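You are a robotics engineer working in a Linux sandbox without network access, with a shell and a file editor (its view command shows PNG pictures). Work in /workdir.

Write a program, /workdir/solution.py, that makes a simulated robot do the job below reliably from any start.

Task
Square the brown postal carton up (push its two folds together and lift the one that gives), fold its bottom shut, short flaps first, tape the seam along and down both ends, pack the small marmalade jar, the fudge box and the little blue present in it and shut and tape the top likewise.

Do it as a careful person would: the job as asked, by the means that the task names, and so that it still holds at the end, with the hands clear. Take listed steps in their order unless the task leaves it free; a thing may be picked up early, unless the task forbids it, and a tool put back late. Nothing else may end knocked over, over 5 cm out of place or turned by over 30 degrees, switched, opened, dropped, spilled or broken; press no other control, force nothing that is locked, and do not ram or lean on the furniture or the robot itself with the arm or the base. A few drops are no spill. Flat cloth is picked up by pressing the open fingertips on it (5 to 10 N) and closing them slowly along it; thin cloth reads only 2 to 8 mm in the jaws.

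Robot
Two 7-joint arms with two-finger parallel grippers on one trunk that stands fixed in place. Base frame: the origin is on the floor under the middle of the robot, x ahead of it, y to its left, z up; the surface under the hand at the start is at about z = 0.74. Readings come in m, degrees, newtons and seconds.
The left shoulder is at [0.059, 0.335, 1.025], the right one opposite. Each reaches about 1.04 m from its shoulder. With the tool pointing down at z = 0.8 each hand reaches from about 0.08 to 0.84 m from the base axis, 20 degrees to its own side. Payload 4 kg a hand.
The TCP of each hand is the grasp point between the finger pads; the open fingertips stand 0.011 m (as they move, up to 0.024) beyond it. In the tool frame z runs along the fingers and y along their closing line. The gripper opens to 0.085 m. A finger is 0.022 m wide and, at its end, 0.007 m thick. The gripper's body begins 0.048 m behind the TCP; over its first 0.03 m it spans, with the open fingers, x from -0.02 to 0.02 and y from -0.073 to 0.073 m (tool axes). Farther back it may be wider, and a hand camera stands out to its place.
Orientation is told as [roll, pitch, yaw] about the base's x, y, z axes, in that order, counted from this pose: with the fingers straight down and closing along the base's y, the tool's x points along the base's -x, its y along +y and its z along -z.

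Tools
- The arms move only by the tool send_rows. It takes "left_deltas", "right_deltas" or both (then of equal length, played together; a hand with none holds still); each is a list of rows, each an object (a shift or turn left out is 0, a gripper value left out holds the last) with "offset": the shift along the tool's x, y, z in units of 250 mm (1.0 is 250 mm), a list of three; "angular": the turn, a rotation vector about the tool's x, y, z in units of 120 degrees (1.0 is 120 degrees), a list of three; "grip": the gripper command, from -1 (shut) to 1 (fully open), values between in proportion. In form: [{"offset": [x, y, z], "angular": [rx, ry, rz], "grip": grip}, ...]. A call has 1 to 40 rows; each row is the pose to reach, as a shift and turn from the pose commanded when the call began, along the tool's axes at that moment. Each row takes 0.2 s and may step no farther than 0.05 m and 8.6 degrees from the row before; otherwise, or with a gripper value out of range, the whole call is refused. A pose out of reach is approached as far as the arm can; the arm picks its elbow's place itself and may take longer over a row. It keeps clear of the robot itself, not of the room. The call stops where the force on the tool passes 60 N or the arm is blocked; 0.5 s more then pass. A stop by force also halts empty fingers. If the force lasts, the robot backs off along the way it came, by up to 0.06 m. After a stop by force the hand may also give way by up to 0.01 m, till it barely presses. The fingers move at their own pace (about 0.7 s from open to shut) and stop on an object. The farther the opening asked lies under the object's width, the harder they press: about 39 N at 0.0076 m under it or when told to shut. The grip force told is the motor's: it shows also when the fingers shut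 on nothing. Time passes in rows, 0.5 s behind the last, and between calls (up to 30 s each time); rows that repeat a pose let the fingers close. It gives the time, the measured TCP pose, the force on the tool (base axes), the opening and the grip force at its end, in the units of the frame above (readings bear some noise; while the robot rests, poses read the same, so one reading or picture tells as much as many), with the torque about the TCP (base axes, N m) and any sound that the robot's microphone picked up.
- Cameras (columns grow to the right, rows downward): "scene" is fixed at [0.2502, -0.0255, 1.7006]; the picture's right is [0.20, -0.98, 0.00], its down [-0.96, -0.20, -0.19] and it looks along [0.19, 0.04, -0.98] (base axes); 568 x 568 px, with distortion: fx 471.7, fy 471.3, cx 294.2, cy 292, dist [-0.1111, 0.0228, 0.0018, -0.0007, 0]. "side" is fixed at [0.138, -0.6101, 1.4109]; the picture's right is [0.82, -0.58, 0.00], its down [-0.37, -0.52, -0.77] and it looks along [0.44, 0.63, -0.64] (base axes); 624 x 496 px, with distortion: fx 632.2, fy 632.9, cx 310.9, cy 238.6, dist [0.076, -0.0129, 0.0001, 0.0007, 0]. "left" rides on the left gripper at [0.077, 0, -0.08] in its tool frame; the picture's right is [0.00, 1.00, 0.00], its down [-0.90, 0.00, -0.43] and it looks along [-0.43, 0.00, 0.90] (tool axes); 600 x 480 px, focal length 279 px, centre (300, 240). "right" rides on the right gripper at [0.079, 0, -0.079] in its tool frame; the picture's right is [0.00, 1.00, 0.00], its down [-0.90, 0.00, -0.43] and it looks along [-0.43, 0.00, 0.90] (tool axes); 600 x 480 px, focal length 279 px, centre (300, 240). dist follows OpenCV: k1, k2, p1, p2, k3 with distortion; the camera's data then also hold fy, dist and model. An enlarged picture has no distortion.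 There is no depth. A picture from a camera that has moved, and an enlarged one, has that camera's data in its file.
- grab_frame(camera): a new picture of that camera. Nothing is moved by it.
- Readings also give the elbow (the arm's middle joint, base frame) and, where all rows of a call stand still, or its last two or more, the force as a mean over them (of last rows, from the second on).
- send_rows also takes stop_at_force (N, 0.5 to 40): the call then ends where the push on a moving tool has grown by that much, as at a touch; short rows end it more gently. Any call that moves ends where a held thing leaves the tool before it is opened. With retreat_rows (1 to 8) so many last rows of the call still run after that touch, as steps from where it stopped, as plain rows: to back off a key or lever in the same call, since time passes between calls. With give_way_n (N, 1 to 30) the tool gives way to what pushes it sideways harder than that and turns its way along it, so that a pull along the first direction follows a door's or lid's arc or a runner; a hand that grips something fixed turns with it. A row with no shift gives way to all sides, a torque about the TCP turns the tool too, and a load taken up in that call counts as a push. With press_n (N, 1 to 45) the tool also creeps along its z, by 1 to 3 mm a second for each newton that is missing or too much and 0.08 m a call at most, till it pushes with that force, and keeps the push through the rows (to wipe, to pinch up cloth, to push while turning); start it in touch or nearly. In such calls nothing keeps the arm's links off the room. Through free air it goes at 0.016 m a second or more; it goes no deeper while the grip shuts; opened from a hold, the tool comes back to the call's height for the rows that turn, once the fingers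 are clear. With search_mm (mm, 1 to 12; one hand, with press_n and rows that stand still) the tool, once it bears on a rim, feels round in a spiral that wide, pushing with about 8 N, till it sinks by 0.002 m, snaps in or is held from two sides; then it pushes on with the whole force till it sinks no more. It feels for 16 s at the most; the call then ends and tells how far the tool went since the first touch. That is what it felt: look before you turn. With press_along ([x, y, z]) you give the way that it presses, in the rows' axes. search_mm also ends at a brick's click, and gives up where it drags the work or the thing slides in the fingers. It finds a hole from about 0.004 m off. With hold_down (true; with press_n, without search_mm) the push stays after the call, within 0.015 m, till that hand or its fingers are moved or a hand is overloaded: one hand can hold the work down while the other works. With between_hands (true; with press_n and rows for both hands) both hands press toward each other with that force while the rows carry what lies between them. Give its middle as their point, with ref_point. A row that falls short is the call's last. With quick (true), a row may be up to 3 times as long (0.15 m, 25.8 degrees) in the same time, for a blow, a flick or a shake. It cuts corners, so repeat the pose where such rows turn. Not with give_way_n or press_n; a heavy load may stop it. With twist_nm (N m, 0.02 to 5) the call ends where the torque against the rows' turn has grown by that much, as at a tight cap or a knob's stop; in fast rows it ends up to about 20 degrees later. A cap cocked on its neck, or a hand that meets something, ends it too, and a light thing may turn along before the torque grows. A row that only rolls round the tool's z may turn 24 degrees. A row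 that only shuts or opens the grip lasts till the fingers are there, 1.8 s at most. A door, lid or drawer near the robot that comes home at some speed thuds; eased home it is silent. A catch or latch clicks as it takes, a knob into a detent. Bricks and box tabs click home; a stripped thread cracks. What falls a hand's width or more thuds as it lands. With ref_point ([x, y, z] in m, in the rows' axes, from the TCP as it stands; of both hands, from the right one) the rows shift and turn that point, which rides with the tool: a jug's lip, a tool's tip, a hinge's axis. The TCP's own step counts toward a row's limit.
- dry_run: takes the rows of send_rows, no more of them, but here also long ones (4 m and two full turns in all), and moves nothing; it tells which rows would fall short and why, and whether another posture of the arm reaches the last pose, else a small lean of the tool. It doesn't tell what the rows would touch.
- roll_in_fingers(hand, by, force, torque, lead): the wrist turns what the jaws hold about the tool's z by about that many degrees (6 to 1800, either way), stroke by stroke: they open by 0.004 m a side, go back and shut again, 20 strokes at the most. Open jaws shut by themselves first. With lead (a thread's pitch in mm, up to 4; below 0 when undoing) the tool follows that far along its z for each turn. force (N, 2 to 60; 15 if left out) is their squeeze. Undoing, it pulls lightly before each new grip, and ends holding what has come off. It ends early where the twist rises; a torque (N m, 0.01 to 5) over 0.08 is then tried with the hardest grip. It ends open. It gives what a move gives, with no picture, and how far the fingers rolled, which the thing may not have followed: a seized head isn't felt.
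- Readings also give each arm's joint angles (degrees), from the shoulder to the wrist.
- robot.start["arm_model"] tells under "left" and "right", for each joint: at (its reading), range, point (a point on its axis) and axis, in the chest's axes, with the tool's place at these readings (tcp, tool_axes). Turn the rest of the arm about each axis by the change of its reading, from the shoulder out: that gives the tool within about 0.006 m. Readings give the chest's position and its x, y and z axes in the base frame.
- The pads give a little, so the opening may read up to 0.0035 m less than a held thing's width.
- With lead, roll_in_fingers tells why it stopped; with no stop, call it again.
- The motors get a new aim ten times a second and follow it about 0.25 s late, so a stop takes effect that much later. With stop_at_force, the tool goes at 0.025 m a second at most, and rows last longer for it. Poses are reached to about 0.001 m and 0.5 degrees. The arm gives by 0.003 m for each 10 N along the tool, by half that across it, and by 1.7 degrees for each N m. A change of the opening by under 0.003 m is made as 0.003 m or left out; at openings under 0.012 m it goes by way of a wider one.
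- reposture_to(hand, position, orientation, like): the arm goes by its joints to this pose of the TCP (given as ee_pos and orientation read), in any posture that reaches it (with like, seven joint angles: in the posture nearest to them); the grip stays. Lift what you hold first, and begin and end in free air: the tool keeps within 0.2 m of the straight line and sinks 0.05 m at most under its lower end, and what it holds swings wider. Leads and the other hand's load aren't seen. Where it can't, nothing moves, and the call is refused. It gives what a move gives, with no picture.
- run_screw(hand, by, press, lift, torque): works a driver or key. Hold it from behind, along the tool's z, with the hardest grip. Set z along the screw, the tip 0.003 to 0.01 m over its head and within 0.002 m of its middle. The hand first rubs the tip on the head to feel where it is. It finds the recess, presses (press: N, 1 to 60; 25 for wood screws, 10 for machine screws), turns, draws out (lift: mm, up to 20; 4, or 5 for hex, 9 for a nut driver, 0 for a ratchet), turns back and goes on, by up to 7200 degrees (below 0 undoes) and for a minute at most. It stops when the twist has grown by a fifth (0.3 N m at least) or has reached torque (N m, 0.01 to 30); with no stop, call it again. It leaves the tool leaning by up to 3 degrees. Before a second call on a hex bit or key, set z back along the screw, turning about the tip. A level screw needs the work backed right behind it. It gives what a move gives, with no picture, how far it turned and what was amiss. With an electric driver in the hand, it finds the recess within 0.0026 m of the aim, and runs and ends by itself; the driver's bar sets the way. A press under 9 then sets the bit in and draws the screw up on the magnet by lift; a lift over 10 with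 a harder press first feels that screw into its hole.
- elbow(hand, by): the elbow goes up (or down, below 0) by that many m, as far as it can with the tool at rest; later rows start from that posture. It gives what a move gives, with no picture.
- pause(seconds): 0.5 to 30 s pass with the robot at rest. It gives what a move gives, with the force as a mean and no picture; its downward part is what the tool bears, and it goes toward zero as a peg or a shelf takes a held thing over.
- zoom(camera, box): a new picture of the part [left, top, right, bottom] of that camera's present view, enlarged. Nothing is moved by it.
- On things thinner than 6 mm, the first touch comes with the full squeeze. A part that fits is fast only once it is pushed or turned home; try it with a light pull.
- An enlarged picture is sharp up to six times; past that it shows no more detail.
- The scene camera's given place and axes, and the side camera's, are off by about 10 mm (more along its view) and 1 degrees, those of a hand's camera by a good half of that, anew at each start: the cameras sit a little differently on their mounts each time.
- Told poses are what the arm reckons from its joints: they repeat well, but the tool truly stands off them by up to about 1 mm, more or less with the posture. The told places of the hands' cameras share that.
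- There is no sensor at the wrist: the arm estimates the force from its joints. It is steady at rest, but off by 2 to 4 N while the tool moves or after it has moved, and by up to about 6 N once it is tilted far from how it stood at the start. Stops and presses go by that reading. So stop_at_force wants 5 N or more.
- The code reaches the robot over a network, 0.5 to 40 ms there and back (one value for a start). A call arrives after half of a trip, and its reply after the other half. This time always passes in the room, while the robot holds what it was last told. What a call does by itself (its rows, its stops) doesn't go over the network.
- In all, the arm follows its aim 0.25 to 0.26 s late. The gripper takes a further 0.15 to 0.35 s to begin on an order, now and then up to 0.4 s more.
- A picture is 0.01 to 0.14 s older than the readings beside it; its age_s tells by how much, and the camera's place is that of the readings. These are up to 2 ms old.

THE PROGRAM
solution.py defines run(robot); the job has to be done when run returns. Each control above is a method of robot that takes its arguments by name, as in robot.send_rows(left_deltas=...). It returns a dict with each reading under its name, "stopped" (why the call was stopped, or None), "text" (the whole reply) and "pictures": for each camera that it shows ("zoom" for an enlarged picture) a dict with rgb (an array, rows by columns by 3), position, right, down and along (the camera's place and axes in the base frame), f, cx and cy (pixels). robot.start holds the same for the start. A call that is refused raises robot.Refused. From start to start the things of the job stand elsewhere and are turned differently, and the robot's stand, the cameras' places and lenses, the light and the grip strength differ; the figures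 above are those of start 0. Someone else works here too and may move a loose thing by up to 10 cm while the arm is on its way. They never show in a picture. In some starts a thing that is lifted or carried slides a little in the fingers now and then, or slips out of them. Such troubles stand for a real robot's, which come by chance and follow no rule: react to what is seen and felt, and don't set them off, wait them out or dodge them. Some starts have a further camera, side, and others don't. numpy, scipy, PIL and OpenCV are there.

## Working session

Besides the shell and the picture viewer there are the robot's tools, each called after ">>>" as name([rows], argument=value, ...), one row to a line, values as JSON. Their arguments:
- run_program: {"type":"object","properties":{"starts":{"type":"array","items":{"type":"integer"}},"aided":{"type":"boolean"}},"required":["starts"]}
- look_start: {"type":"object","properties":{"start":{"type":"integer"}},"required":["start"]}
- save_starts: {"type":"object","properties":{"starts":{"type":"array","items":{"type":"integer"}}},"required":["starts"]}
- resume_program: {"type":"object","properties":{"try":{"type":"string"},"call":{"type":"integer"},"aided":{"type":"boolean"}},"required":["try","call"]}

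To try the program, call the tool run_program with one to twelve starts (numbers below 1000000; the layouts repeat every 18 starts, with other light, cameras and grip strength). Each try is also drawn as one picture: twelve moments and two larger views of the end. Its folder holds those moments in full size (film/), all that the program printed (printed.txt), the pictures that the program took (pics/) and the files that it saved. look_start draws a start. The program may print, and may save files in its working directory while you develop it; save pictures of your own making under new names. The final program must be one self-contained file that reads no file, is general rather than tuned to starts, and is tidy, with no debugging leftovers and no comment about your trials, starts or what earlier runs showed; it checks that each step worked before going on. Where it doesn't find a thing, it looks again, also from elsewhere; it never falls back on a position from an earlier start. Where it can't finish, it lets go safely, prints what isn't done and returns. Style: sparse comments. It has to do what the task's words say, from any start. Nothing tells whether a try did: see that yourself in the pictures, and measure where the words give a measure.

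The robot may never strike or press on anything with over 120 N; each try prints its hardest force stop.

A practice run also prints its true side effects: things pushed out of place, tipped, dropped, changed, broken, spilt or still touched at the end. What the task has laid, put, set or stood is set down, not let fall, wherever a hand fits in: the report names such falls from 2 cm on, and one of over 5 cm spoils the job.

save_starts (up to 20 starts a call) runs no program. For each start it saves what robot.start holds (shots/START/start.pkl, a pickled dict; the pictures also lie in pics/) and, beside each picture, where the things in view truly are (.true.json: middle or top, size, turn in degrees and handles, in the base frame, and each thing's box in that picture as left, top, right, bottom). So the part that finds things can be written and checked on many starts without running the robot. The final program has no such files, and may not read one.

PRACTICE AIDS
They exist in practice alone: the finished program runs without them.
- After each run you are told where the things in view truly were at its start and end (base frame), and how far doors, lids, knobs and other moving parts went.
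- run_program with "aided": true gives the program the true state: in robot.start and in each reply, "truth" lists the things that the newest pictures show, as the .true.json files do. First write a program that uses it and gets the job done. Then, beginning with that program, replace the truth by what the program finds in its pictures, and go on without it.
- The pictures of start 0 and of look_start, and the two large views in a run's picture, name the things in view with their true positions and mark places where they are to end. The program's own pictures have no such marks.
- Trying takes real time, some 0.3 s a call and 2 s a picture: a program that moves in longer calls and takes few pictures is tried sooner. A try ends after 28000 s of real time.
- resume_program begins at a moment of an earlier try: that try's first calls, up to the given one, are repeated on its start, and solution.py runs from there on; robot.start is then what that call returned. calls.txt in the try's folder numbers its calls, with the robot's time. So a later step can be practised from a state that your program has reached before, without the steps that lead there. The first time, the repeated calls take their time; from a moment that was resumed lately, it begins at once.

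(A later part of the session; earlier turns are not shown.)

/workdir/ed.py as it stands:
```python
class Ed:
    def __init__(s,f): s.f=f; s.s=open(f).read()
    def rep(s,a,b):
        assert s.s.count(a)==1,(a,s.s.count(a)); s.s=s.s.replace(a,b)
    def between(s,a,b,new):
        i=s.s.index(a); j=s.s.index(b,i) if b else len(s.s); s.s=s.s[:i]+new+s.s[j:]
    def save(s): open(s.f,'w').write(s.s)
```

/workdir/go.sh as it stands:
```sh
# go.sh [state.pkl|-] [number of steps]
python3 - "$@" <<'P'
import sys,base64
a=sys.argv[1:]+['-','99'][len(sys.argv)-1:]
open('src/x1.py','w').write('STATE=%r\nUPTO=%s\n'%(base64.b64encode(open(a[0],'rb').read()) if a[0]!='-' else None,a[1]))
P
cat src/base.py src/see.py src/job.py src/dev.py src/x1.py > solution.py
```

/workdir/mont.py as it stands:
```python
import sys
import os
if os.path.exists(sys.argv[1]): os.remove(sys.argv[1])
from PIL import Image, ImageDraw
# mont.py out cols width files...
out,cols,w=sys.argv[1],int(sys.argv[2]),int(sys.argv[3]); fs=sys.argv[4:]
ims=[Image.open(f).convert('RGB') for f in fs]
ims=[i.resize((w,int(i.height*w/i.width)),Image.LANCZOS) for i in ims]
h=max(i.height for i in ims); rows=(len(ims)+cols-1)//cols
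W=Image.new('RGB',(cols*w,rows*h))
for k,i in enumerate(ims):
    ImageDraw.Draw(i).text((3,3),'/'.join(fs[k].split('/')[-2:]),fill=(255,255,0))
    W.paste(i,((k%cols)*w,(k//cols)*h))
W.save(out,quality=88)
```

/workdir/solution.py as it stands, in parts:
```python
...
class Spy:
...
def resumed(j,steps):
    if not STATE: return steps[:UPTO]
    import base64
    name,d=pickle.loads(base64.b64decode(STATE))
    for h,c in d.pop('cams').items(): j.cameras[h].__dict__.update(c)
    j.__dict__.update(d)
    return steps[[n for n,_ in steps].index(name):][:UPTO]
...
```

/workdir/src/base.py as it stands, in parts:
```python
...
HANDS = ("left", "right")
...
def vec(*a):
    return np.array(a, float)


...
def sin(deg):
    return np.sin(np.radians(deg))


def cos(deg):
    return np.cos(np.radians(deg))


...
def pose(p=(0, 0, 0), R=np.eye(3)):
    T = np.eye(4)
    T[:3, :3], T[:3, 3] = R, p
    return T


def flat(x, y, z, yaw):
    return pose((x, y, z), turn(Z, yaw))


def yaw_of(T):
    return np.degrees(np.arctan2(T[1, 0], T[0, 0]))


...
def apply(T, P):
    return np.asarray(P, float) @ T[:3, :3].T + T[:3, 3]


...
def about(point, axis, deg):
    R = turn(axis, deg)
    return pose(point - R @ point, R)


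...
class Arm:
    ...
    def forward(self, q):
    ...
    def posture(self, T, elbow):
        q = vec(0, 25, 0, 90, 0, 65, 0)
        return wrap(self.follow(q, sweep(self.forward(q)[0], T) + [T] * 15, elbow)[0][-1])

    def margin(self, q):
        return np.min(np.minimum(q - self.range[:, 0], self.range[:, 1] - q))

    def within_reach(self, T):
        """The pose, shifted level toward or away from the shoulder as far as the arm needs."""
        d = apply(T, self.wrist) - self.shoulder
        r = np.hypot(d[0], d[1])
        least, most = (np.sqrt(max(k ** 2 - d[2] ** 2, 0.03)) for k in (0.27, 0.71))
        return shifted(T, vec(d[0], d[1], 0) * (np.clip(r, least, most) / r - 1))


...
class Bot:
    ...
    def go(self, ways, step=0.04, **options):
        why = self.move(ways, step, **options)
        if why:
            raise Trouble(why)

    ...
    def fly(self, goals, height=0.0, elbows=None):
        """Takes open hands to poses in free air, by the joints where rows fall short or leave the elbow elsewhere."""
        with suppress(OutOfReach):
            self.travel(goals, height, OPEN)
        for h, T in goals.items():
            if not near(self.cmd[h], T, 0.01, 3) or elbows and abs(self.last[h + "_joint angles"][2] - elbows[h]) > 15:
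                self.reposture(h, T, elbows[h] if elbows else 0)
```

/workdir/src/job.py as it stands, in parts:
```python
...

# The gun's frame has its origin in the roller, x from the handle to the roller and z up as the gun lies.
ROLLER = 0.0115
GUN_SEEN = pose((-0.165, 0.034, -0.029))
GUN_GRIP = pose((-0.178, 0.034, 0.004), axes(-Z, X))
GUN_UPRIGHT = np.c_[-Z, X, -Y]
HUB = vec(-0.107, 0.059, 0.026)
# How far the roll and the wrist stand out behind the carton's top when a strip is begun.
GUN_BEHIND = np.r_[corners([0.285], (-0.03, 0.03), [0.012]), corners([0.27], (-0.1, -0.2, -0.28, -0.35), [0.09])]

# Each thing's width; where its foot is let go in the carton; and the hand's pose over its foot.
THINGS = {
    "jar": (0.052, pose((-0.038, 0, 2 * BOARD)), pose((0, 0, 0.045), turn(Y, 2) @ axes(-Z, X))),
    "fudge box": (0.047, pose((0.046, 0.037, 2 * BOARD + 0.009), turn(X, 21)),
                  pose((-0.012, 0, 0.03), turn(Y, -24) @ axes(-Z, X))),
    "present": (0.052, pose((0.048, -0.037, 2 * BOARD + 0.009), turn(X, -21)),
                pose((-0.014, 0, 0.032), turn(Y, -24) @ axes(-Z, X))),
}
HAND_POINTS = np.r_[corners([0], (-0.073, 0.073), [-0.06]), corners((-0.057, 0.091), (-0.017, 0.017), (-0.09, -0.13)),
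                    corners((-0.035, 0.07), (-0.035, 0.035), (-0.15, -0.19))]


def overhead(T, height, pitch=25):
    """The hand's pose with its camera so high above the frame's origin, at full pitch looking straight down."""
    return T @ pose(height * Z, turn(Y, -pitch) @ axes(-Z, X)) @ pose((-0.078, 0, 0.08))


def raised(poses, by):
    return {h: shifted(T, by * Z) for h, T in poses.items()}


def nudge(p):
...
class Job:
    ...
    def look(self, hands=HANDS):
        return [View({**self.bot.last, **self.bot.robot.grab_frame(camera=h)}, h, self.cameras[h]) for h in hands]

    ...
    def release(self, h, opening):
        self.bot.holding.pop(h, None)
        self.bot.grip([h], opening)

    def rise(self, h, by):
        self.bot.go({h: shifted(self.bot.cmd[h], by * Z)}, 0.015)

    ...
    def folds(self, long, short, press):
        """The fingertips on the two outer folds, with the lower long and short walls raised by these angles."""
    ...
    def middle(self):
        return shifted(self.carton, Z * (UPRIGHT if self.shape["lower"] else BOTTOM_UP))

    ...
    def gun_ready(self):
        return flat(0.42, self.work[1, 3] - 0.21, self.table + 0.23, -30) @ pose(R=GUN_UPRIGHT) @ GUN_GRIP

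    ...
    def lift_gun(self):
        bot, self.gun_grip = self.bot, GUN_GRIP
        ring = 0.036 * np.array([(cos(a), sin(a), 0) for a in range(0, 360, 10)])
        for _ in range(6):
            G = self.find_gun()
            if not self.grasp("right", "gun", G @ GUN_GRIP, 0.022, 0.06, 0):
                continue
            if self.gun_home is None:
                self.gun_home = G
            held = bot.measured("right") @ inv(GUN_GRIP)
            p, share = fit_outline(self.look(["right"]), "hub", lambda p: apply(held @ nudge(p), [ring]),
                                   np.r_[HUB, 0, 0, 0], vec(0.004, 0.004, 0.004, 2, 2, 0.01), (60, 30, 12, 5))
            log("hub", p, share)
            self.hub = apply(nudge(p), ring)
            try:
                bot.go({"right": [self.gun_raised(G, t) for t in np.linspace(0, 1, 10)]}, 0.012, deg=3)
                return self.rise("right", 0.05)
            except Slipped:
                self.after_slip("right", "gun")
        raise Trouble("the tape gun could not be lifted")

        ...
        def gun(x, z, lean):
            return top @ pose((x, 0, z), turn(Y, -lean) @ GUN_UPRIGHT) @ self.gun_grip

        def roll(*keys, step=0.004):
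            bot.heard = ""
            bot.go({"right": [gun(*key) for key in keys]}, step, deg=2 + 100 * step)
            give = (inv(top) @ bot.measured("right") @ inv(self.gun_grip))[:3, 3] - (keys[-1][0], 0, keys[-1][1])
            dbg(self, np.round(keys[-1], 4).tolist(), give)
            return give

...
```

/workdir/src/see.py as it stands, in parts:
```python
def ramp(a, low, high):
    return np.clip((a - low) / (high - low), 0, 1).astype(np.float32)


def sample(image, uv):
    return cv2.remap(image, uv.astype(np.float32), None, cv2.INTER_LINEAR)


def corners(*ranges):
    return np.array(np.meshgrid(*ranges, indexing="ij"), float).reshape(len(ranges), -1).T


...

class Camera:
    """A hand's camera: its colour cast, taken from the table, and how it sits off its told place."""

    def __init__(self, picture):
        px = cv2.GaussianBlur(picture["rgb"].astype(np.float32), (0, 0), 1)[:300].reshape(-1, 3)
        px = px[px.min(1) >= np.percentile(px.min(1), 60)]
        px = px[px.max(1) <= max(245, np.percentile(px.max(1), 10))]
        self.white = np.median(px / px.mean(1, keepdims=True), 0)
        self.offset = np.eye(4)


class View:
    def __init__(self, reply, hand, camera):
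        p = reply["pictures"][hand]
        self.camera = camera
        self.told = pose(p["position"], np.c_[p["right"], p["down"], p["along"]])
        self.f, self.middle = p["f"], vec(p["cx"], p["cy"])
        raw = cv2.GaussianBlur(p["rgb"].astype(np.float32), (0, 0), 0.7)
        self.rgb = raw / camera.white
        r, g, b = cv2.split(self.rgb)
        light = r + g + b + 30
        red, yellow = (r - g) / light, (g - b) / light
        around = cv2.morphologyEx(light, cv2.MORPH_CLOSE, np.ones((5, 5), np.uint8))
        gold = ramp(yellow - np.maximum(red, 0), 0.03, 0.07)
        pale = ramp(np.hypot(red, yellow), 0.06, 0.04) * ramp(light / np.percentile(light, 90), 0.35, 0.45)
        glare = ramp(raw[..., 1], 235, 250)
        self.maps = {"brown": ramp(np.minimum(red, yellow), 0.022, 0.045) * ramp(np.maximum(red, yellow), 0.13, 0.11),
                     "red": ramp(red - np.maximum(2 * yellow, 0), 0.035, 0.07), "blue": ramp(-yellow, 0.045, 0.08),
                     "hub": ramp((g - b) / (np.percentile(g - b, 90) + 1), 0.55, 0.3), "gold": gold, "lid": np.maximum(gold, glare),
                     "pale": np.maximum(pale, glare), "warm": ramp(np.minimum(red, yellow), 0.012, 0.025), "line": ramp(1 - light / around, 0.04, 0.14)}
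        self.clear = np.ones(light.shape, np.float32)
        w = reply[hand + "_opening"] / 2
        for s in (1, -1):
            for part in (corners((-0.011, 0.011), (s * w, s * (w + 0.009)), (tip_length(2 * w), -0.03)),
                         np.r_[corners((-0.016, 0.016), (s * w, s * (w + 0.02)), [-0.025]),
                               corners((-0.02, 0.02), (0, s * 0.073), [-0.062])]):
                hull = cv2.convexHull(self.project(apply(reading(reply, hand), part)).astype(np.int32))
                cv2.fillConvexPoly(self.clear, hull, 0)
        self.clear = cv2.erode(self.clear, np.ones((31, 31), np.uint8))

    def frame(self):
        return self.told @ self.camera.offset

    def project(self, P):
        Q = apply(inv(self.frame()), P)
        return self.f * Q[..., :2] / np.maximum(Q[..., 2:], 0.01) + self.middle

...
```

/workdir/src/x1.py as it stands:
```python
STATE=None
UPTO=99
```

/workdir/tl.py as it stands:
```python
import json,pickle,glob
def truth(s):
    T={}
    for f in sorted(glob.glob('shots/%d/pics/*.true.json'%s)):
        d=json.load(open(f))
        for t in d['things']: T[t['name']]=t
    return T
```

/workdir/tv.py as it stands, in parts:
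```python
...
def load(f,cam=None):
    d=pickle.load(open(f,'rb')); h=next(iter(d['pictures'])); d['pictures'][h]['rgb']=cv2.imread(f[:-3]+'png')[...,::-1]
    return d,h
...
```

```bash
cd /workdir && cat > off.py <<'P'
# offline job
import pickle,json,glob
for f in ('base','see','job'): exec(open('src/%s.py'%f).read())
def log(*a): print(*[np.round(x,4).tolist() if isinstance(x,(np.ndarray,float)) else x for x in a])
class Fake:
    def __init__(s,n): s.start=pickle.load(open('shots/%d/start.pkl'%n,'rb'))
    def grab_frame(s,camera): return s.start
def truths(s):
    T={}
    for f in glob.glob(f'shots/{s}/pics/*.true.json'):
        d=json.load(open(f))
        for t in (d if isinstance(d,list) else d.get('things',d.get('truth'))): T[t['name']]=t
    return T
P
python3 - <<'P'
exec(open('off.py').read())
for s in range(18):
    j=Job(Fake(s)); t=truths(s)['brown postal carton']
    j.carton=flat(*t['centre'][:2],.74,t['yaw'])@flat(.075,0,0,90)
    out=[]
    for h in HANDS:
        a=j.bot.arms[h]
        ps=[raised(j.folds(0,2,-.02),.08)[h]]+[j.folds(0,k,.01)[h] for k in (2,25)]+[j.folds(k,25,.01)[h] for k in range(10,81,10)]+[j.folds(80,51,0)[h],j.folds(82,7,0)[h]]
        d=[np.linalg.norm(apply(T,a.wrist)-a.shoulder) for T in ps]
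        out+=[round(min(d),3),int(np.argmin(d)),round(max(d),3)]
    print(s,j.carton[:2,3].round(3),round(yaw_of(j.carton)),out)
a=j.bot.arms['right'];print(a.range,a.shoulder,a.wrist)
for q4 in (135,140,145,147):
    print(q4,np.linalg.norm(apply(a.forward(vec(0,30,0,q4,0,50,0))[0],a.wrist)-a.shoulder))
P
```

```text
0 [ 0.402 -0.122] -35 [np.float64(0.466), 11, np.float64(0.563), np.float64(0.201), 1, np.float64(0.469)]
1 [ 0.422 -0.271] -2 [np.float64(0.465), 11, np.float64(0.537), np.float64(0.397), 6, np.float64(0.466)]
2 [ 0.443 -0.275] 21 [np.float64(0.463), 11, np.float64(0.536), np.float64(0.44), 11, np.float64(0.528)]
3 [ 0.366 -0.257] -14 [np.float64(0.465), 11, np.float64(0.538), np.float64(0.298), 1, np.float64(0.466)]
4 [ 0.469 -0.187] 8 [np.float64(0.466), 11, np.float64(0.538), np.float64(0.439), 7, np.float64(0.481)]
5 [ 0.52  -0.265] 2 [np.float64(0.464), 11, np.float64(0.578), np.float64(0.446), 11, np.float64(0.527)]
6 [ 0.518 -0.288] 0 [np.float64(0.464), 11, np.float64(0.597), np.float64(0.44), 11, np.float64(0.522)]
7 [ 0.4  -0.29] 0 [np.float64(0.464), 11, np.float64(0.537), np.float64(0.398), 6, np.float64(0.472)]
8 [ 0.369 -0.15 ] 4 [np.float64(0.379), 1, np.float64(0.539), np.float64(0.337), 1, np.float64(0.469)]
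9 [ 0.465 -0.231] 10 [np.float64(0.464), 11, np.float64(0.537), np.float64(0.444), 7, np.float64(0.498)]
10 [ 0.395 -0.214] 35 [np.float64(0.398), 1, np.float64(0.538), np.float64(0.445), 11, np.float64(0.517)]
11 [ 0.4  -0.19] 0 [np.float64(0.44), 1, np.float64(0.538), np.float64(0.362), 1, np.float64(0.471)]
12 [ 0.447 -0.356] 10 [np.float64(0.462), 11, np.float64(0.567), np.float64(0.441), 11, np.float64(0.533)]
13 [ 0.326 -0.298] -5 [np.float64(0.465), 11, np.float64(0.537), np.float64(0.328), 1, np.float64(0.468)]
14 [ 0.398 -0.322] 30 [np.float64(0.462), 11, np.float64(0.535), np.float64(0.441), 11, np.float64(0.535)]
15 [ 0.4   -0.135] 38 [np.float64(0.335), 1, np.float64(0.539), np.float64(0.442), 11, np.float64(0.521)]
16 [ 0.464 -0.187] -4 [np.float64(0.466), 11, np.float64(0.539), np.float64(0.403), 1, np.float64(0.469)]
17 [ 0.584 -0.225] 19 [np.float64(0.465), 11, np.float64(0.557), np.float64(0.447), 11, np.float64(0.645)]
[[-175.  175.]
 [ -10.  126.]
 [-175.  175.]
 [   2.  145.]
 [-175.  175.]
 [-117.  117.]
 [-175.  175.]] [ 0.05643356 -0.33397748  1.0248    ] [-1.57122577e-04 -3.80057893e-05 -3.09500232e-01]
135 0.301558220832058
140 0.2741498930971368
145 0.24681578010719651
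147 0.23596101812223547
```

```bash
cd /workdir
python3 - <<'P'
import pickle
d=pickle.load(open('runs/054_start3/g296_right.pkl','rb'))
for t in d['truth']:
    if 'gun' in t['name'] or 'leaf' in t['name']: print(t)
P
sed -n '/pack the jar/,/pack the fudge/p' runs/055_start8/log.txt | cut -c1-150; python3 mont.py v/a.jpg 3 560 runs/055_start4/g060_right.png runs/055_start4/g078_right.png runs/054_start3/g293_right.png runs/054_start3/g299_right.png runs/055_start8/g14[0-9]_left.png
```

```text
{'name': 'red tape gun', 'centre': [0.621, -0.456, 0.794], 'size': [0.307, 0.125, 0.058], 'yaw': 142.0, 'tilt': 63, 'foot_top_z': [0.678, 0.91], 'handles': [[0.7, -0.507, 0.777]]}
== pack the jar #130 321.7
  #132 spot jar [0.322, 0.216] -2 score 0.87 ease 51 err [0.6 1.3] -0
  #135 spot jar [0.321, 0.214] -92 score 0.80 ease 0 err [-1.   2.9] -0
#136 grasp 0.0516 42.6 C[0.42, -0.1, 0.797] y12.0 t90  FL[0, -1, -1] FR[-1, -2, 0]
   near limit [('left', [34, 28, 11, 135, -11, 19, 79])]
   #137  STOP row 5 (left hand): the held thing left the tool; the commanded p
#137 placed 0.0574 C[0.42, -0.1, 0.797] y12.0 t90  FL[-1, 0, 0] FR[-1, -2, 0]
SLIP jar
  #141 spot jar [0.321, 0.217] -2 score 0.88 ease 50 err [1.4 2.1] 0
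  #144 spot jar [0.323, 0.218] 43 score 0.84 ease 0 err [ 1.6 -0.2] -0
#145 grasp 0.0521 42.6 C[0.42, -0.1, 0.797] y12.0 t90  FL[0, 0, 1] FR[-1, -3, -1]
   near limit [('left', [10, 29, -15, 135, 17, 19, -82])]
#149 placed -0.0009 C[0.42, -0.1, 0.797] y12.0 t90  FL[0, 1, 2] FR[-1, -3, -2]
jar at [-0.0386, 0.0012, -0.0] 0.92464495
  #158 fit [0.435, -0.173] [12.2, 0.5, 1.9] 0.80 err [-0.3  2. ] yaw 12.0 shear -0 
== pack the fudge box #158 378.2
```

View /workdir/v/a.jpg

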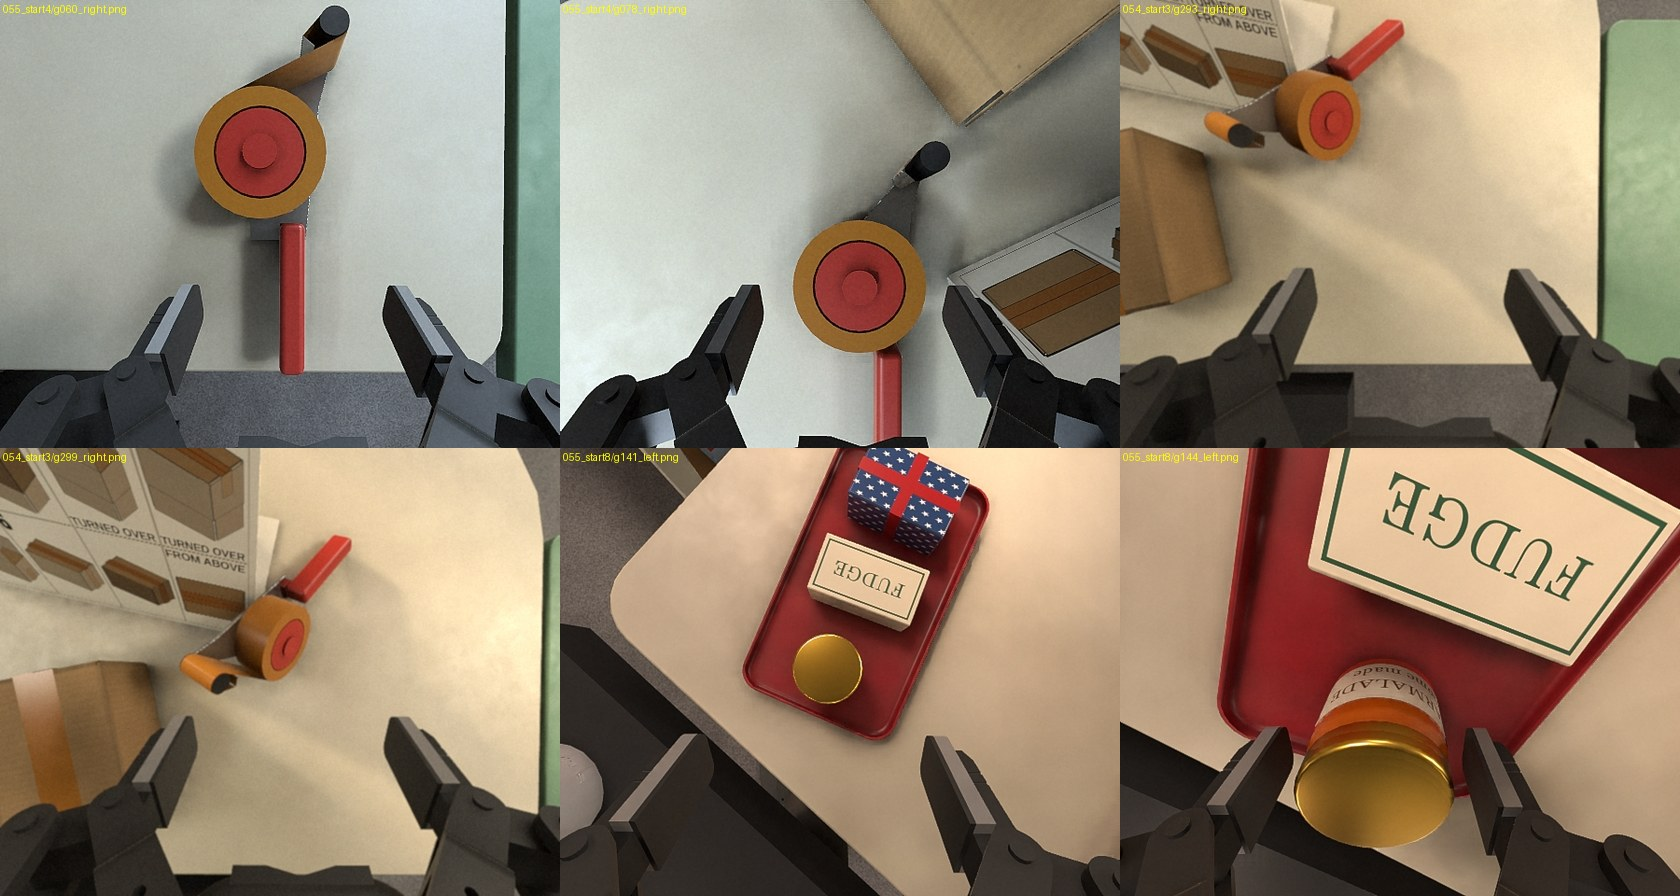

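```bash
cd /workdir && grep -n "left the tool" -B0 -A0 runs/055_start4/log.txt | cut -c1-100; grep -A12 "clock: 1[67]" runs/055_start4/texts.txt | grep -E "clock|right_(ee|ori)" | head -4; python3 - <<'P'
exec(open('off.py').read())
j=Job(Fake(5)); a=j.bot.arms['right']
def G(x,y,z,psi,th): return flat(x,y,.769+z,psi)@about(vec(ROLLER,0,-.029),Y,th)@GUN_GRIP
for k in [(.46,-.56,0,0,0),(.46,-.56,0,-30,45),(.46,-.56,.02,-60,50),(.46,-.56,.02,-90,60),(.46,-.56,.02,-110,75),(.46,-.56,.02,-120,90),(.46,-.5,.02,-120,90),(.46,-.5,.1,-120,90),(.44,-.42,.2,-120,90),(.55,-.15,.2,-78,90)]:
    print(k)
    for e in (10,-20,-50):
        q=a.posture(G(*k),e); print('    ',q.round().astype(int).tolist(),round(a.margin(q)),end='')
    print()
P
```

```text
28:   #68  !heard:thud STOP ght hand): the held thing left the tool; the commanded pose is n
(0.46, -0.56, 0, 0, 0)
     [-34, 31, 10, 135, -19, 16, 61] 10     [-57, 33, -20, 134, 36, 18, 5] 11     [-77, 43, -50, 133, 65, 35, -25] 12
(0.46, -0.56, 0, -30, 45)
     [-21, 50, 10, 75, -7, 101, 3] 16     [-37, 52, -20, 74, 7, 101, -14] 16     [-50, 61, -50, 73, 23, 105, -32] 12
(0.46, -0.56, 0.02, -60, 50)
     [-30, 53, 10, 66, -25, 109, -18] 8     [-44, 55, -20, 65, -10, 104, -33] 13     [-55, 63, -50, 65, 7, 104, -50] 13
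(0.46, -0.56, 0.02, -90, 60)
     [-41, 57, 10, 65, -44, 109, -34] 8     [-55, 58, -20, 64, -27, 100, -47] 17     [-66, 66, -50, 63, -7, 95, -63] 22
(0.46, -0.56, 0.02, -110, 75)
     [-53, 61, 10, 68, -59, 112, -37] 5     [-67, 63, -20, 67, -41, 99, -48] 18     [-78, 72, -50, 66, -20, 90, -64] 27
(0.46, -0.56, 0.02, -120, 90)
     [-61, 69, 10, 68, -69, 119, -35] -2     [-75, 71, -20, 67, -50, 104, -45] 13     [-86, 80, -50, 67, -28, 91, -59] 26
(0.46, -0.5, 0.02, -120, 90)
     [-57, 64, 10, 82, -67, 114, -26] 3     [-74, 66, -20, 81, -51, 96, -37] 21     [-88, 77, -50, 81, -30, 82, -54] 35
(0.46, -0.5, 0.1, -120, 90)
     [-57, 55, 10, 84, -68, 117, -34] 0     [-74, 57, -20, 83, -55, 100, -43] 17     [-88, 67, -50, 82, -36, 85, -58] 32
(0.44, -0.42, 0.2, -120, 90)
     [-54, 38, 10, 99, -69, 116, -37] 1     [-74, 40, -20, 98, -61, 101, -44] 16     [-90, 49, -50, 98, -49, 84, -55] 33
(0.55, -0.15, 0.2, -78, 90)
     [-10, 54, 10, 64, -83, 119, -59] -2     [-24, 55, -20, 63, -65, 104, -63] 13     [-35, 63, -50, 63, -44, 91, -72] 26
```

```bash
cd /workdir && cp src/job.py src/job_v3.py && cp src/see.py src/see_v3.py && cp src/base.py src/base_v3.py && ls runs/055_start5/state*; cat > src/x2.py <<'P'

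def run(robot):
    j=Job(Spy(robot)); resumed(j,[(n,0) for n in ("tape the bottom","tape the top")]); b=j.bot
    def G(x,y,z,psi,th): return flat(x,y,j.table+.029+z,psi)@about(vec(ROLLER,0,-.029),Y,th)@GUN_GRIP
    def pics(c):
        for x,y,a in ((0,0,0),(0.08,-0.12,20),(0.0,0.1,-20)):
            b.fly({'right':b.arms['right'].within_reach(overhead(flat(c[0]+x,c[1]+y,j.table,a),.34,15))}); j.look(['right'])
        log(b.robot.truths[-1].get('red tape gun'))
    j.lift_gun(); gun(b,'lifted')
    for k in [(.46,-.56,.03,-60,50),(.46,-.56,.03,-90,60),(.46,-.54,.03,-110,75),(.46,-.52,.03,-120,90)]:
        b.go({'right':G(*k)},0.02,deg=5); gun(b,str(k))
    b.go({'right':j.gun_ready()},.02); gun(b,'ready')
    b.go({'right':G(.46,-.52,.03,-120,90)},.02)
    b.go({'right':G(.56,-.42,.004,-120,90)},.01); gun(b,'down')
    try: b.go({'right':G(.56,-.42,.024,-120,110)},.01,deg=3)
    except Trouble as e: log(e)
    gun(b,'over')
    j.release('right',.085); b.go({'right':b.cmd['right']@pose((-.2,0,-.06))},.048); j.rise('right',.05)
    pics((.5,-.53))
P
sh go.sh runs/055_start5/state5?.pkl; cat src/x2.py >> solution.py
```

```text
runs/055_start5/state11.pkl
runs/055_start5/state111.pkl
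runs/055_start5/state131.pkl
runs/055_start5/state150.pkl
runs/055_start5/state167.pkl
runs/055_start5/state183.pkl
runs/055_start5/state2.pkl
runs/055_start5/state214.pkl
runs/055_start5/state26.pkl
runs/055_start5/state36.pkl
runs/055_start5/state54.pkl
```

>>> resume_program(try="055_start5", call=54, aided=true)

```text
start 5: the program ran to its end; ended at 201 s after 28 calls; force stops 0; side effects: none; picture: runs/056_start5/film.png
truly, at the start (base frame, m): brown postal carton middle [0.517, -0.19, 0.742], turned -88.0 degrees; small marmalade jar middle [0.444, 0.112, 0.772], turned 111.0 degrees; brown postal carton inside top [0.468, -0.192, 0.818], turned -88.0 degrees; fudge box middle [0.518, 0.141, 0.76], turned 114.0 degrees; little blue present middle [0.592, 0.17, 0.762], turned 109.0 degrees; brown postal carton left wall middle [0.516, -0.16, 0.748], turned to 2.0 degrees (shut 90.0, open 0.0); brown postal carton back wall middle [0.524, -0.34, 0.751], turned to 178.0 degrees (shut 90.0, open 0.0); brown postal carton front bottom flap middle [0.424, -0.194, 0.742], turned to 0.0 degrees (shut 90.0, open 0.0); brown postal carton left bottom flap middle [0.426, -0.163, 0.748], turned to 0.0 degrees (shut 90.0, open 0.0); brown postal carton back bottom flap middle [0.43, -0.344, 0.751], turned to 0.0 degrees (shut 90.0, open 0.0); brown postal carton left top flap middle [0.606, -0.156, 0.748], turned to 0.0 degrees (shut 90.0, open 0.0); brown postal carton front top flap middle [0.611, -0.186, 0.742], turned to 0.0 degrees (shut 90.0, open 0.0); brown postal carton back top flap middle [0.617, -0.336, 0.751], turned to 0.0 degrees (shut 90.0, open 0.0); red present tray middle [0.518, 0.141, 0.746], turned 111.0 degrees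; carton leaflet middle [0.86, -0.27, 0.873], turned -90.0 degrees; red tape gun middle [0.52, -0.61, 0.769], turned 0.0 degrees
truly, at the end (base frame, m): brown postal carton middle [0.421, -0.101, 0.871], turned -168.0 degrees; small marmalade jar middle [0.444, 0.112, 0.772], turned 111.0 degrees; brown postal carton inside top [0.437, -0.176, 0.921], turned -168.0 degrees; fudge box middle [0.518, 0.141, 0.76], turned 114.0 degrees; little blue present middle [0.592, 0.17, 0.762], turned 109.0 degrees; brown postal carton back bottom flap middle [0.446, -0.222, 0.951], turned to 52.3 degrees (shut 90.0, open 0.0); brown postal carton back wall middle [0.453, -0.251, 0.871], turned to 90.3 degrees (shut 90.0, open 0.0); brown postal carton front bottom flap middle [0.427, -0.13, 0.951], turned to 51.2 degrees (shut 90.0, open 0.0); brown postal carton right bottom flap middle [0.37, -0.19, 0.925], turned to 87.3 degrees (shut 90.0, open 0.0); brown postal carton left bottom flap middle [0.504, -0.161, 0.925], turned to 87.2 degrees (shut 90.0, open 0.0); brown postal carton back top flap middle [0.453, -0.25, 0.778], turned to 1.3 degrees (shut 90.0, open 0.0); brown postal carton right wall middle [0.332, -0.198, 0.871], turned to 89.7 degrees (shut 90.0, open 0.0); brown postal carton left wall middle [0.541, -0.154, 0.871], turned to 89.7 degrees (shut 90.0, open 0.0); red tape gun middle [0.504, -0.644, 0.789], turned 82.0 degrees; brown postal carton right top flap middle [0.332, -0.198, 0.782], turned to 0.0 degrees (shut 90.0, open 0.0); brown postal carton front top flap middle [0.421, -0.101, 0.778], turned to 0.6 degrees (shut 90.0, open 0.0)
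truly, parts that move: brown postal carton left wall turns from 90 (shut) to 0 (open) degrees: 2 at the start, 2 to 133.2 on the way, 89.7 at the end; brown postal carton back wall turns from 90 (shut) to 0 (open) degrees: 178 at the start, 46.8 to 178 on the way, 90.3 at the end; brown postal carton front bottom flap turns from 90 (shut) to 0 (open) degrees: 0 at the start, 0 to 89.1 on the way, 51.2 at the end; brown postal carton left bottom flap turns from 90 (shut) to 0 (open) degrees: 0 at the start, 0 to 140.2 on the way, 87.2 at the end; brown postal carton back bottom flap turns from 90 (shut) to 0 (open) degrees: 0 at the start, 0 to 90.3 on the way, 52.3 at the end; brown postal carton left top flap turns from 90 (shut) to 0 (open) degrees: 0 at the start, 0 to 0 on the way, 0 at the end; brown postal carton front top flap turns from 90 (shut) to 0 (open) degrees: 0 at the start, 0 to 0.6 on the way, 0.6 at the end; brown postal carton back top flap turns from 90 (shut) to 0 (open) degrees: 0 at the start, 0 to 1.3 on the way, 1.3 at the end
```

```bash
cd /workdir && sed 's/FR\[.*op/op/' runs/056_start5/log.txt | cut -c1-220; python3 mont.py v/a.jpg 3 600 $(ls runs/056_start5/g*_right.png | tail -3)
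```

```text
  #4 spot gun [0.496, -0.626] 1 score 0.79 ease 70 err [-0.5  0.8] 1
  #7 spot gun [0.498, -0.628] 1 score 0.48 ease 0 err [ 0.5 -1.2] 1
#8 grasp 0.0221 43.7 C[0.421, -0.101, 0.871] y-168.0 t90 bbf=52 fbf=51 lbf=87 rbf=87 FL[0, -2, -2] FR[0, -1, 0] g[36, -17, 4]
hub [-0.1062, 0.058, 0.0242, 0.4067, 1.3667, 0.0] 0.9481
#11 lifted gun [0.419, -0.478, 0.92] y-30.0 t44 op0.0221 q[-26, 46, 1, 72, -3, 107, -3] inhand [0.036, -0.016, 0.004]
#12 (0.46, -0.56, 0.03, -60, 50) gun [0.472, -0.479, 0.906] y-60.0 t49 op0.0221 q[-32, 52, 5, 65, -23, 109, -21] inhand [0.036, -0.017, 0.004]
#13 (0.46, -0.56, 0.03, -90, 60) gun [0.511, -0.52, 0.918] y-90.0 t59 op0.0221 q[-43, 56, 6, 64, -43, 109, -36] inhand [0.036, -0.017, 0.004]
#14 (0.46, -0.54, 0.03, -110, 75) gun [0.508, -0.558, 0.926] y-110.0 t74 op0.0221 q[-56, 58, 0, 72, -54, 106, -39] inhand [0.036, -0.017, 0.003]
#15 (0.46, -0.52, 0.03, -120, 90) gun [0.483, -0.582, 0.924] y-123.0 t89 op0.0221 q[-70, 65, -11, 78, -56, 104, -37] inhand [0.035, -0.017, 0.003]
#16 ready gun [0.464, -0.41, 1.112] y-124.0 t89 op0.0221 q[-67, 32, -16, 110, -67, 99, -40] inhand [0.035, -0.017, 0.004]
#18 down gun [0.584, -0.481, 0.897] y-128.0 t89 op0.0221 q[-58, 66, -14, 84, -65, 90, -33] inhand [0.036, -0.018, 0.003]
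#19 over gun [0.558, -0.525, 0.899] y60.0 t109 op0.0221 q[-65, 82, -21, 72, -64, 105, -34] inhand [0.036, -0.017, 0.004]
{'name': 'red tape gun', 'centre': [0.504, -0.644, 0.789], 'size': [0.307, 0.125, 0.058], 'yaw': 82.0, 'tilt': 90, 'foot_top_z': [0.676, 0.903], 'handles': [[0.491, -0.736, 0.772]]}
```

View /workdir/v/a.jpg

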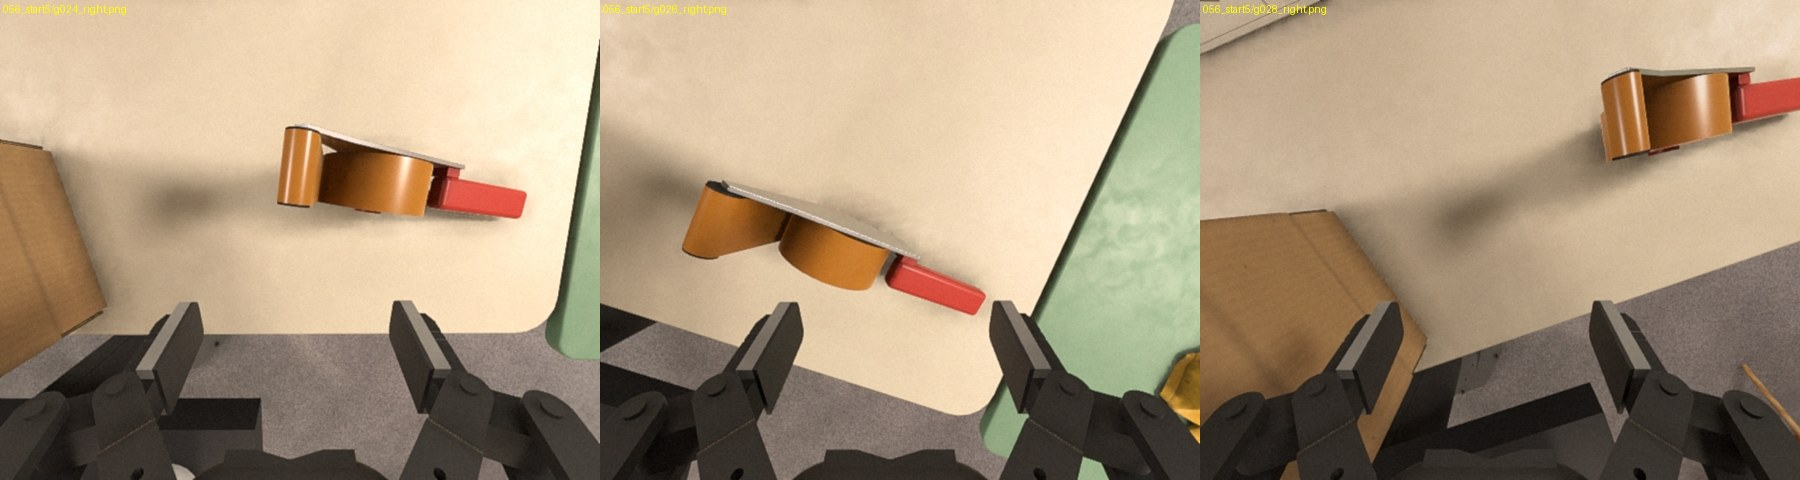

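```bash
cd /workdir && python3 - <<'P'
from ed import Ed
e=Ed('src/see.py')
e.rep('''"pale": np.maximum(pale, glare), "warm": ramp(np.minimum(red, yellow), 0.012, 0.025), "line": ramp(1 - light / around, 0.04, 0.14)}''',
'''"pale": np.maximum(pale, glare), "warm": ramp(np.minimum(red, yellow), 0.012, 0.025), "line": ramp(1 - light / around, 0.04, 0.14),
                     "orange": ramp(np.minimum(2 * red, yellow), 0.09, 0.12)}''')
e.rep('''class Camera:''','''def circle(r, n):
    return r * np.array([(cos(a), sin(a), 0) for a in np.arange(n) * 360 / n])


class Camera:''')
e.s+='''

# The gun's frame has its origin in the roller, x from the handle to the roller and z up as the gun lies.
ROLLER, HUB, GUN_MIDDLE = 0.0115, vec(-0.107, 0.059, 0.025), vec(-0.165, 0.034, 0)
GUN_HULL = np.r_[HUB + circle(0.053, 24), HUB + circle(0.053, 24) - 0.052 * Z, corners([-0.295], (0.023, 0.045), (-0.016, 0.016)),
                 corners([ROLLER], (-0.01, 0.02), (-0.029, 0.027)), corners([-0.17], [0.02], [-0.029])]


def search_gun(views, middle, span):
    """The frame of a gun that has fallen, by an ever finer random search for its red handle and orange roll."""
    along = np.linspace(-0.29, -0.18, 4)
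    parts = [(corners(along, (0.026, 0.042), (-0.013, 0.013)), lambda m: m["red"]),
             (corners(along[:2], (0, 0.068), (-0.035, 0.035)), lambda m: -0.5 * m["red"]),
             (np.r_[HUB + circle(0.05, 10) - 0.003 * Z, HUB + circle(0.05, 10) - 0.047 * Z],
              lambda m: np.maximum(m["orange"], 0.7 * m["red"]))]
    images = [[v.clear * (colour(v.maps) - 0.1) + 0.1 for v in views] for _, colour in parts]
    rng, n = np.random.default_rng(0), 30000
    R, p = Rot.from_quat(rng.normal(size=(n, 4))), middle + rng.uniform(-span, span, (n, 3)) * (1, 1, 0)
    for spread in np.geomspace(1, 0.04, 12):
        M = R.as_matrix().transpose(0, 2, 1)
        p[:, 2] = middle[2] - ((GUN_HULL - GUN_MIDDLE) @ M)[..., 2].min(1)
        score = sum(sample(image, v.project((points - GUN_MIDDLE) @ M + p[:, None])).mean(1)
                    for (points, _), layers in zip(parts, images) for v, image in zip(views, layers))
        best = np.argsort(-score)[:300]
        G = pose(p[best[0]], M[best[0]].T) @ pose(-GUN_MIDDLE)
        best = best.repeat(20)
        noise = spread * rng.normal(size=(len(best), 6))
        R, p = R[best] * Rot.from_rotvec(noise[:, :3] * (1.2, 0.3, 0.3)), p[best] + 0.025 * noise[:, 3:]
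    return G, score.max() / 2 / len(views)
'''
e.save()
e=Ed('src/job.py')
e.rep('''# The gun's frame has its origin in the roller, x from the handle to the roller and z up as the gun lies.
ROLLER = 0.0115
GUN_SEEN = pose((-0.165, 0.034, -0.029))''','''GUN_SEEN = pose(GUN_MIDDLE - 0.029 * Z)''')
e.rep('''HUB = vec(-0.107, 0.059, 0.026)
''','')
e.rep('''0.036 * np.array([(cos(a), sin(a), 0) for a in range(0, 360, 10)])''','circle(0.036, 36)')
e.save()
P
cat > tg.py <<'P'
import sys
exec(open('tv.py').read())
def views(run,ns,base=None):
    out=[]
    for n in ns:
        f=glob.glob(f'runs/{run}/g{n:03d}_*.pkl')[0]; d,h=load(f)
        d0,_=load(glob.glob(f'runs/{base or run}/g00[12]_{h}.pkl')[0])
        out.append(View(d,h,Camera(d0['pictures'][h]))); out[-1].truth=[t for t in d.get('truth',[]) if 'gun' in t['name']]
    return out
def test(run,ns,mid,span=.25,base=None):
    V=views(run,ns,base); t0=time.time(); G,s=search_gun(V,vec(*mid,.74),span); t=sum([v.truth for v in V],[])[0]
    print(run,ns,'%.2f %.1fs'%(s,time.time()-t0),'centre',((apply(G,(-.142,.051,0))-t['centre'])*1000).round(),'handle',((apply(G,(-.2355,.034,0))-t['handles'][0])*1000).round(),'yaw %.0f/%.0f tilt %.0f/%d'%(yaw_of(G),t['yaw'],np.degrees(np.arccos(G[2,2])),t['tilt']))
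    ims=[]
    for v in V[:3]:
        im=(.5*np.clip(v.rgb,0,255)[...,::-1]+127*np.dstack([0*v.clear,v.maps['orange'],v.maps['red']])).astype(np.uint8).copy()
        for u in v.project(apply(G,GUN_HULL)): cv2.circle(im,tuple(u.round().astype(int).tolist()),2,(255,0,0),-1)
        ims.append(cv2.resize(im,(450,360)))
    return np.hstack(ims+[0*ims[0]]*(3-len(ims)))
if __name__=='__main__':
    cv2.imwrite('v/a.jpg',np.vstack([test('056_start5',[24,26,28],(.5,-.5),base='055_start5'),test('054_start3',[293,296,299],(.5,-.5)),test('055_start4',[73,75,78],(.5,-.5))]))
P
python3 tg.py
```

```text
056_start5 [24, 26, 28] 0.81 0.8s centre [-2.  9.  2.] handle [-5.  9.  1.] yaw 81/82 tilt 94/90
054_start3 [293, 296, 299] 0.87 0.7s centre [  7.   2. -19.] handle [  8.   1. -11.] yaw 137/142 tilt 13/63
055_start4 [73, 75, 78] 0.52 0.7s centre [3. 3. 1.] handle [ 2.  2. -5.] yaw 154/154 tilt 5/0
```

View /workdir/v/a.jpg

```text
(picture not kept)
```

```bash
cd /workdir && python3 - <<'P'
from ed import Ed
e=Ed('src/see.py')
e.between('def search_gun','','''def search_gun(views, middle, span):
    """The frame of a gun that has fallen, by an ever finer random search for its handle, roll and hub."""
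    along = np.linspace(-0.29, -0.18, 4)
    handle, beside = corners(along, (0.026, 0.042), (-0.013, 0.013)), corners(along[:2], (0, 0.068), (-0.035, 0.035))
    roll, hub = np.r_[HUB + circle(0.05, 10) - 0.003 * Z, HUB + circle(0.05, 10) - 0.047 * Z], HUB + circle(0.03, 8)

    def likeness(v, M, p):
        def share(points, image):
            return sample(v.clear * image, v.project((points - GUN_MIDDLE) @ M + p[:, None])).mean(1)

        red, sight = v.maps["red"], v.frame()[:3, 3] - p
        facing = ramp(np.sum(sight * M[:, 2], 1) / np.linalg.norm(sight, axis=1), 0.1, 0.3)
        return (share(handle, red - 0.1) - 0.5 * share(beside, red) + facing * share(hub, red - 0.5)
                + share(roll, np.maximum(v.maps["orange"], red) - 0.1))

    rng, n = np.random.default_rng(0), 30000
    R, p = Rot.from_quat(rng.normal(size=(n, 4))), middle + rng.uniform(-span, span, (n, 3))
    for spread in np.geomspace(1, 0.04, 14):
        M = R.as_matrix().transpose(0, 2, 1)
        p[:, 2] = middle[2] - ((GUN_HULL - GUN_MIDDLE) @ M)[..., 2].min(1)
        score = np.mean([likeness(v, M, p) for v in views], 0)
        best = np.argsort(-score)[:300].repeat(20)
        G = pose(p[best[0]], M[best[0]].T) @ pose(-GUN_MIDDLE)
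        noise = spread * rng.normal(size=(len(best), 6))
        R, p = R[best] * Rot.from_rotvec(noise[:, :3] * (1.2, 0.3, 0.3)), p[best] + 0.025 * noise[:, 3:]
    return G, score.max() / 2
''')
e.save()
P
python3 tg.py
```

```text
056_start5 [24, 26, 28] 0.72 1.0s centre [-3.  8.  0.] handle [-3.  8.  1.] yaw 82/82 tilt 93/90
054_start3 [293, 296, 299] 0.93 1.0s centre [ 2.  3. -1.] handle [ 0.  2. -2.] yaw 144/142 tilt 78/63
055_start4 [73, 75, 78] 0.56 1.0s centre [2. 4. 1.] handle [ 1.  3. -5.] yaw 154/154 tilt 6/0
```

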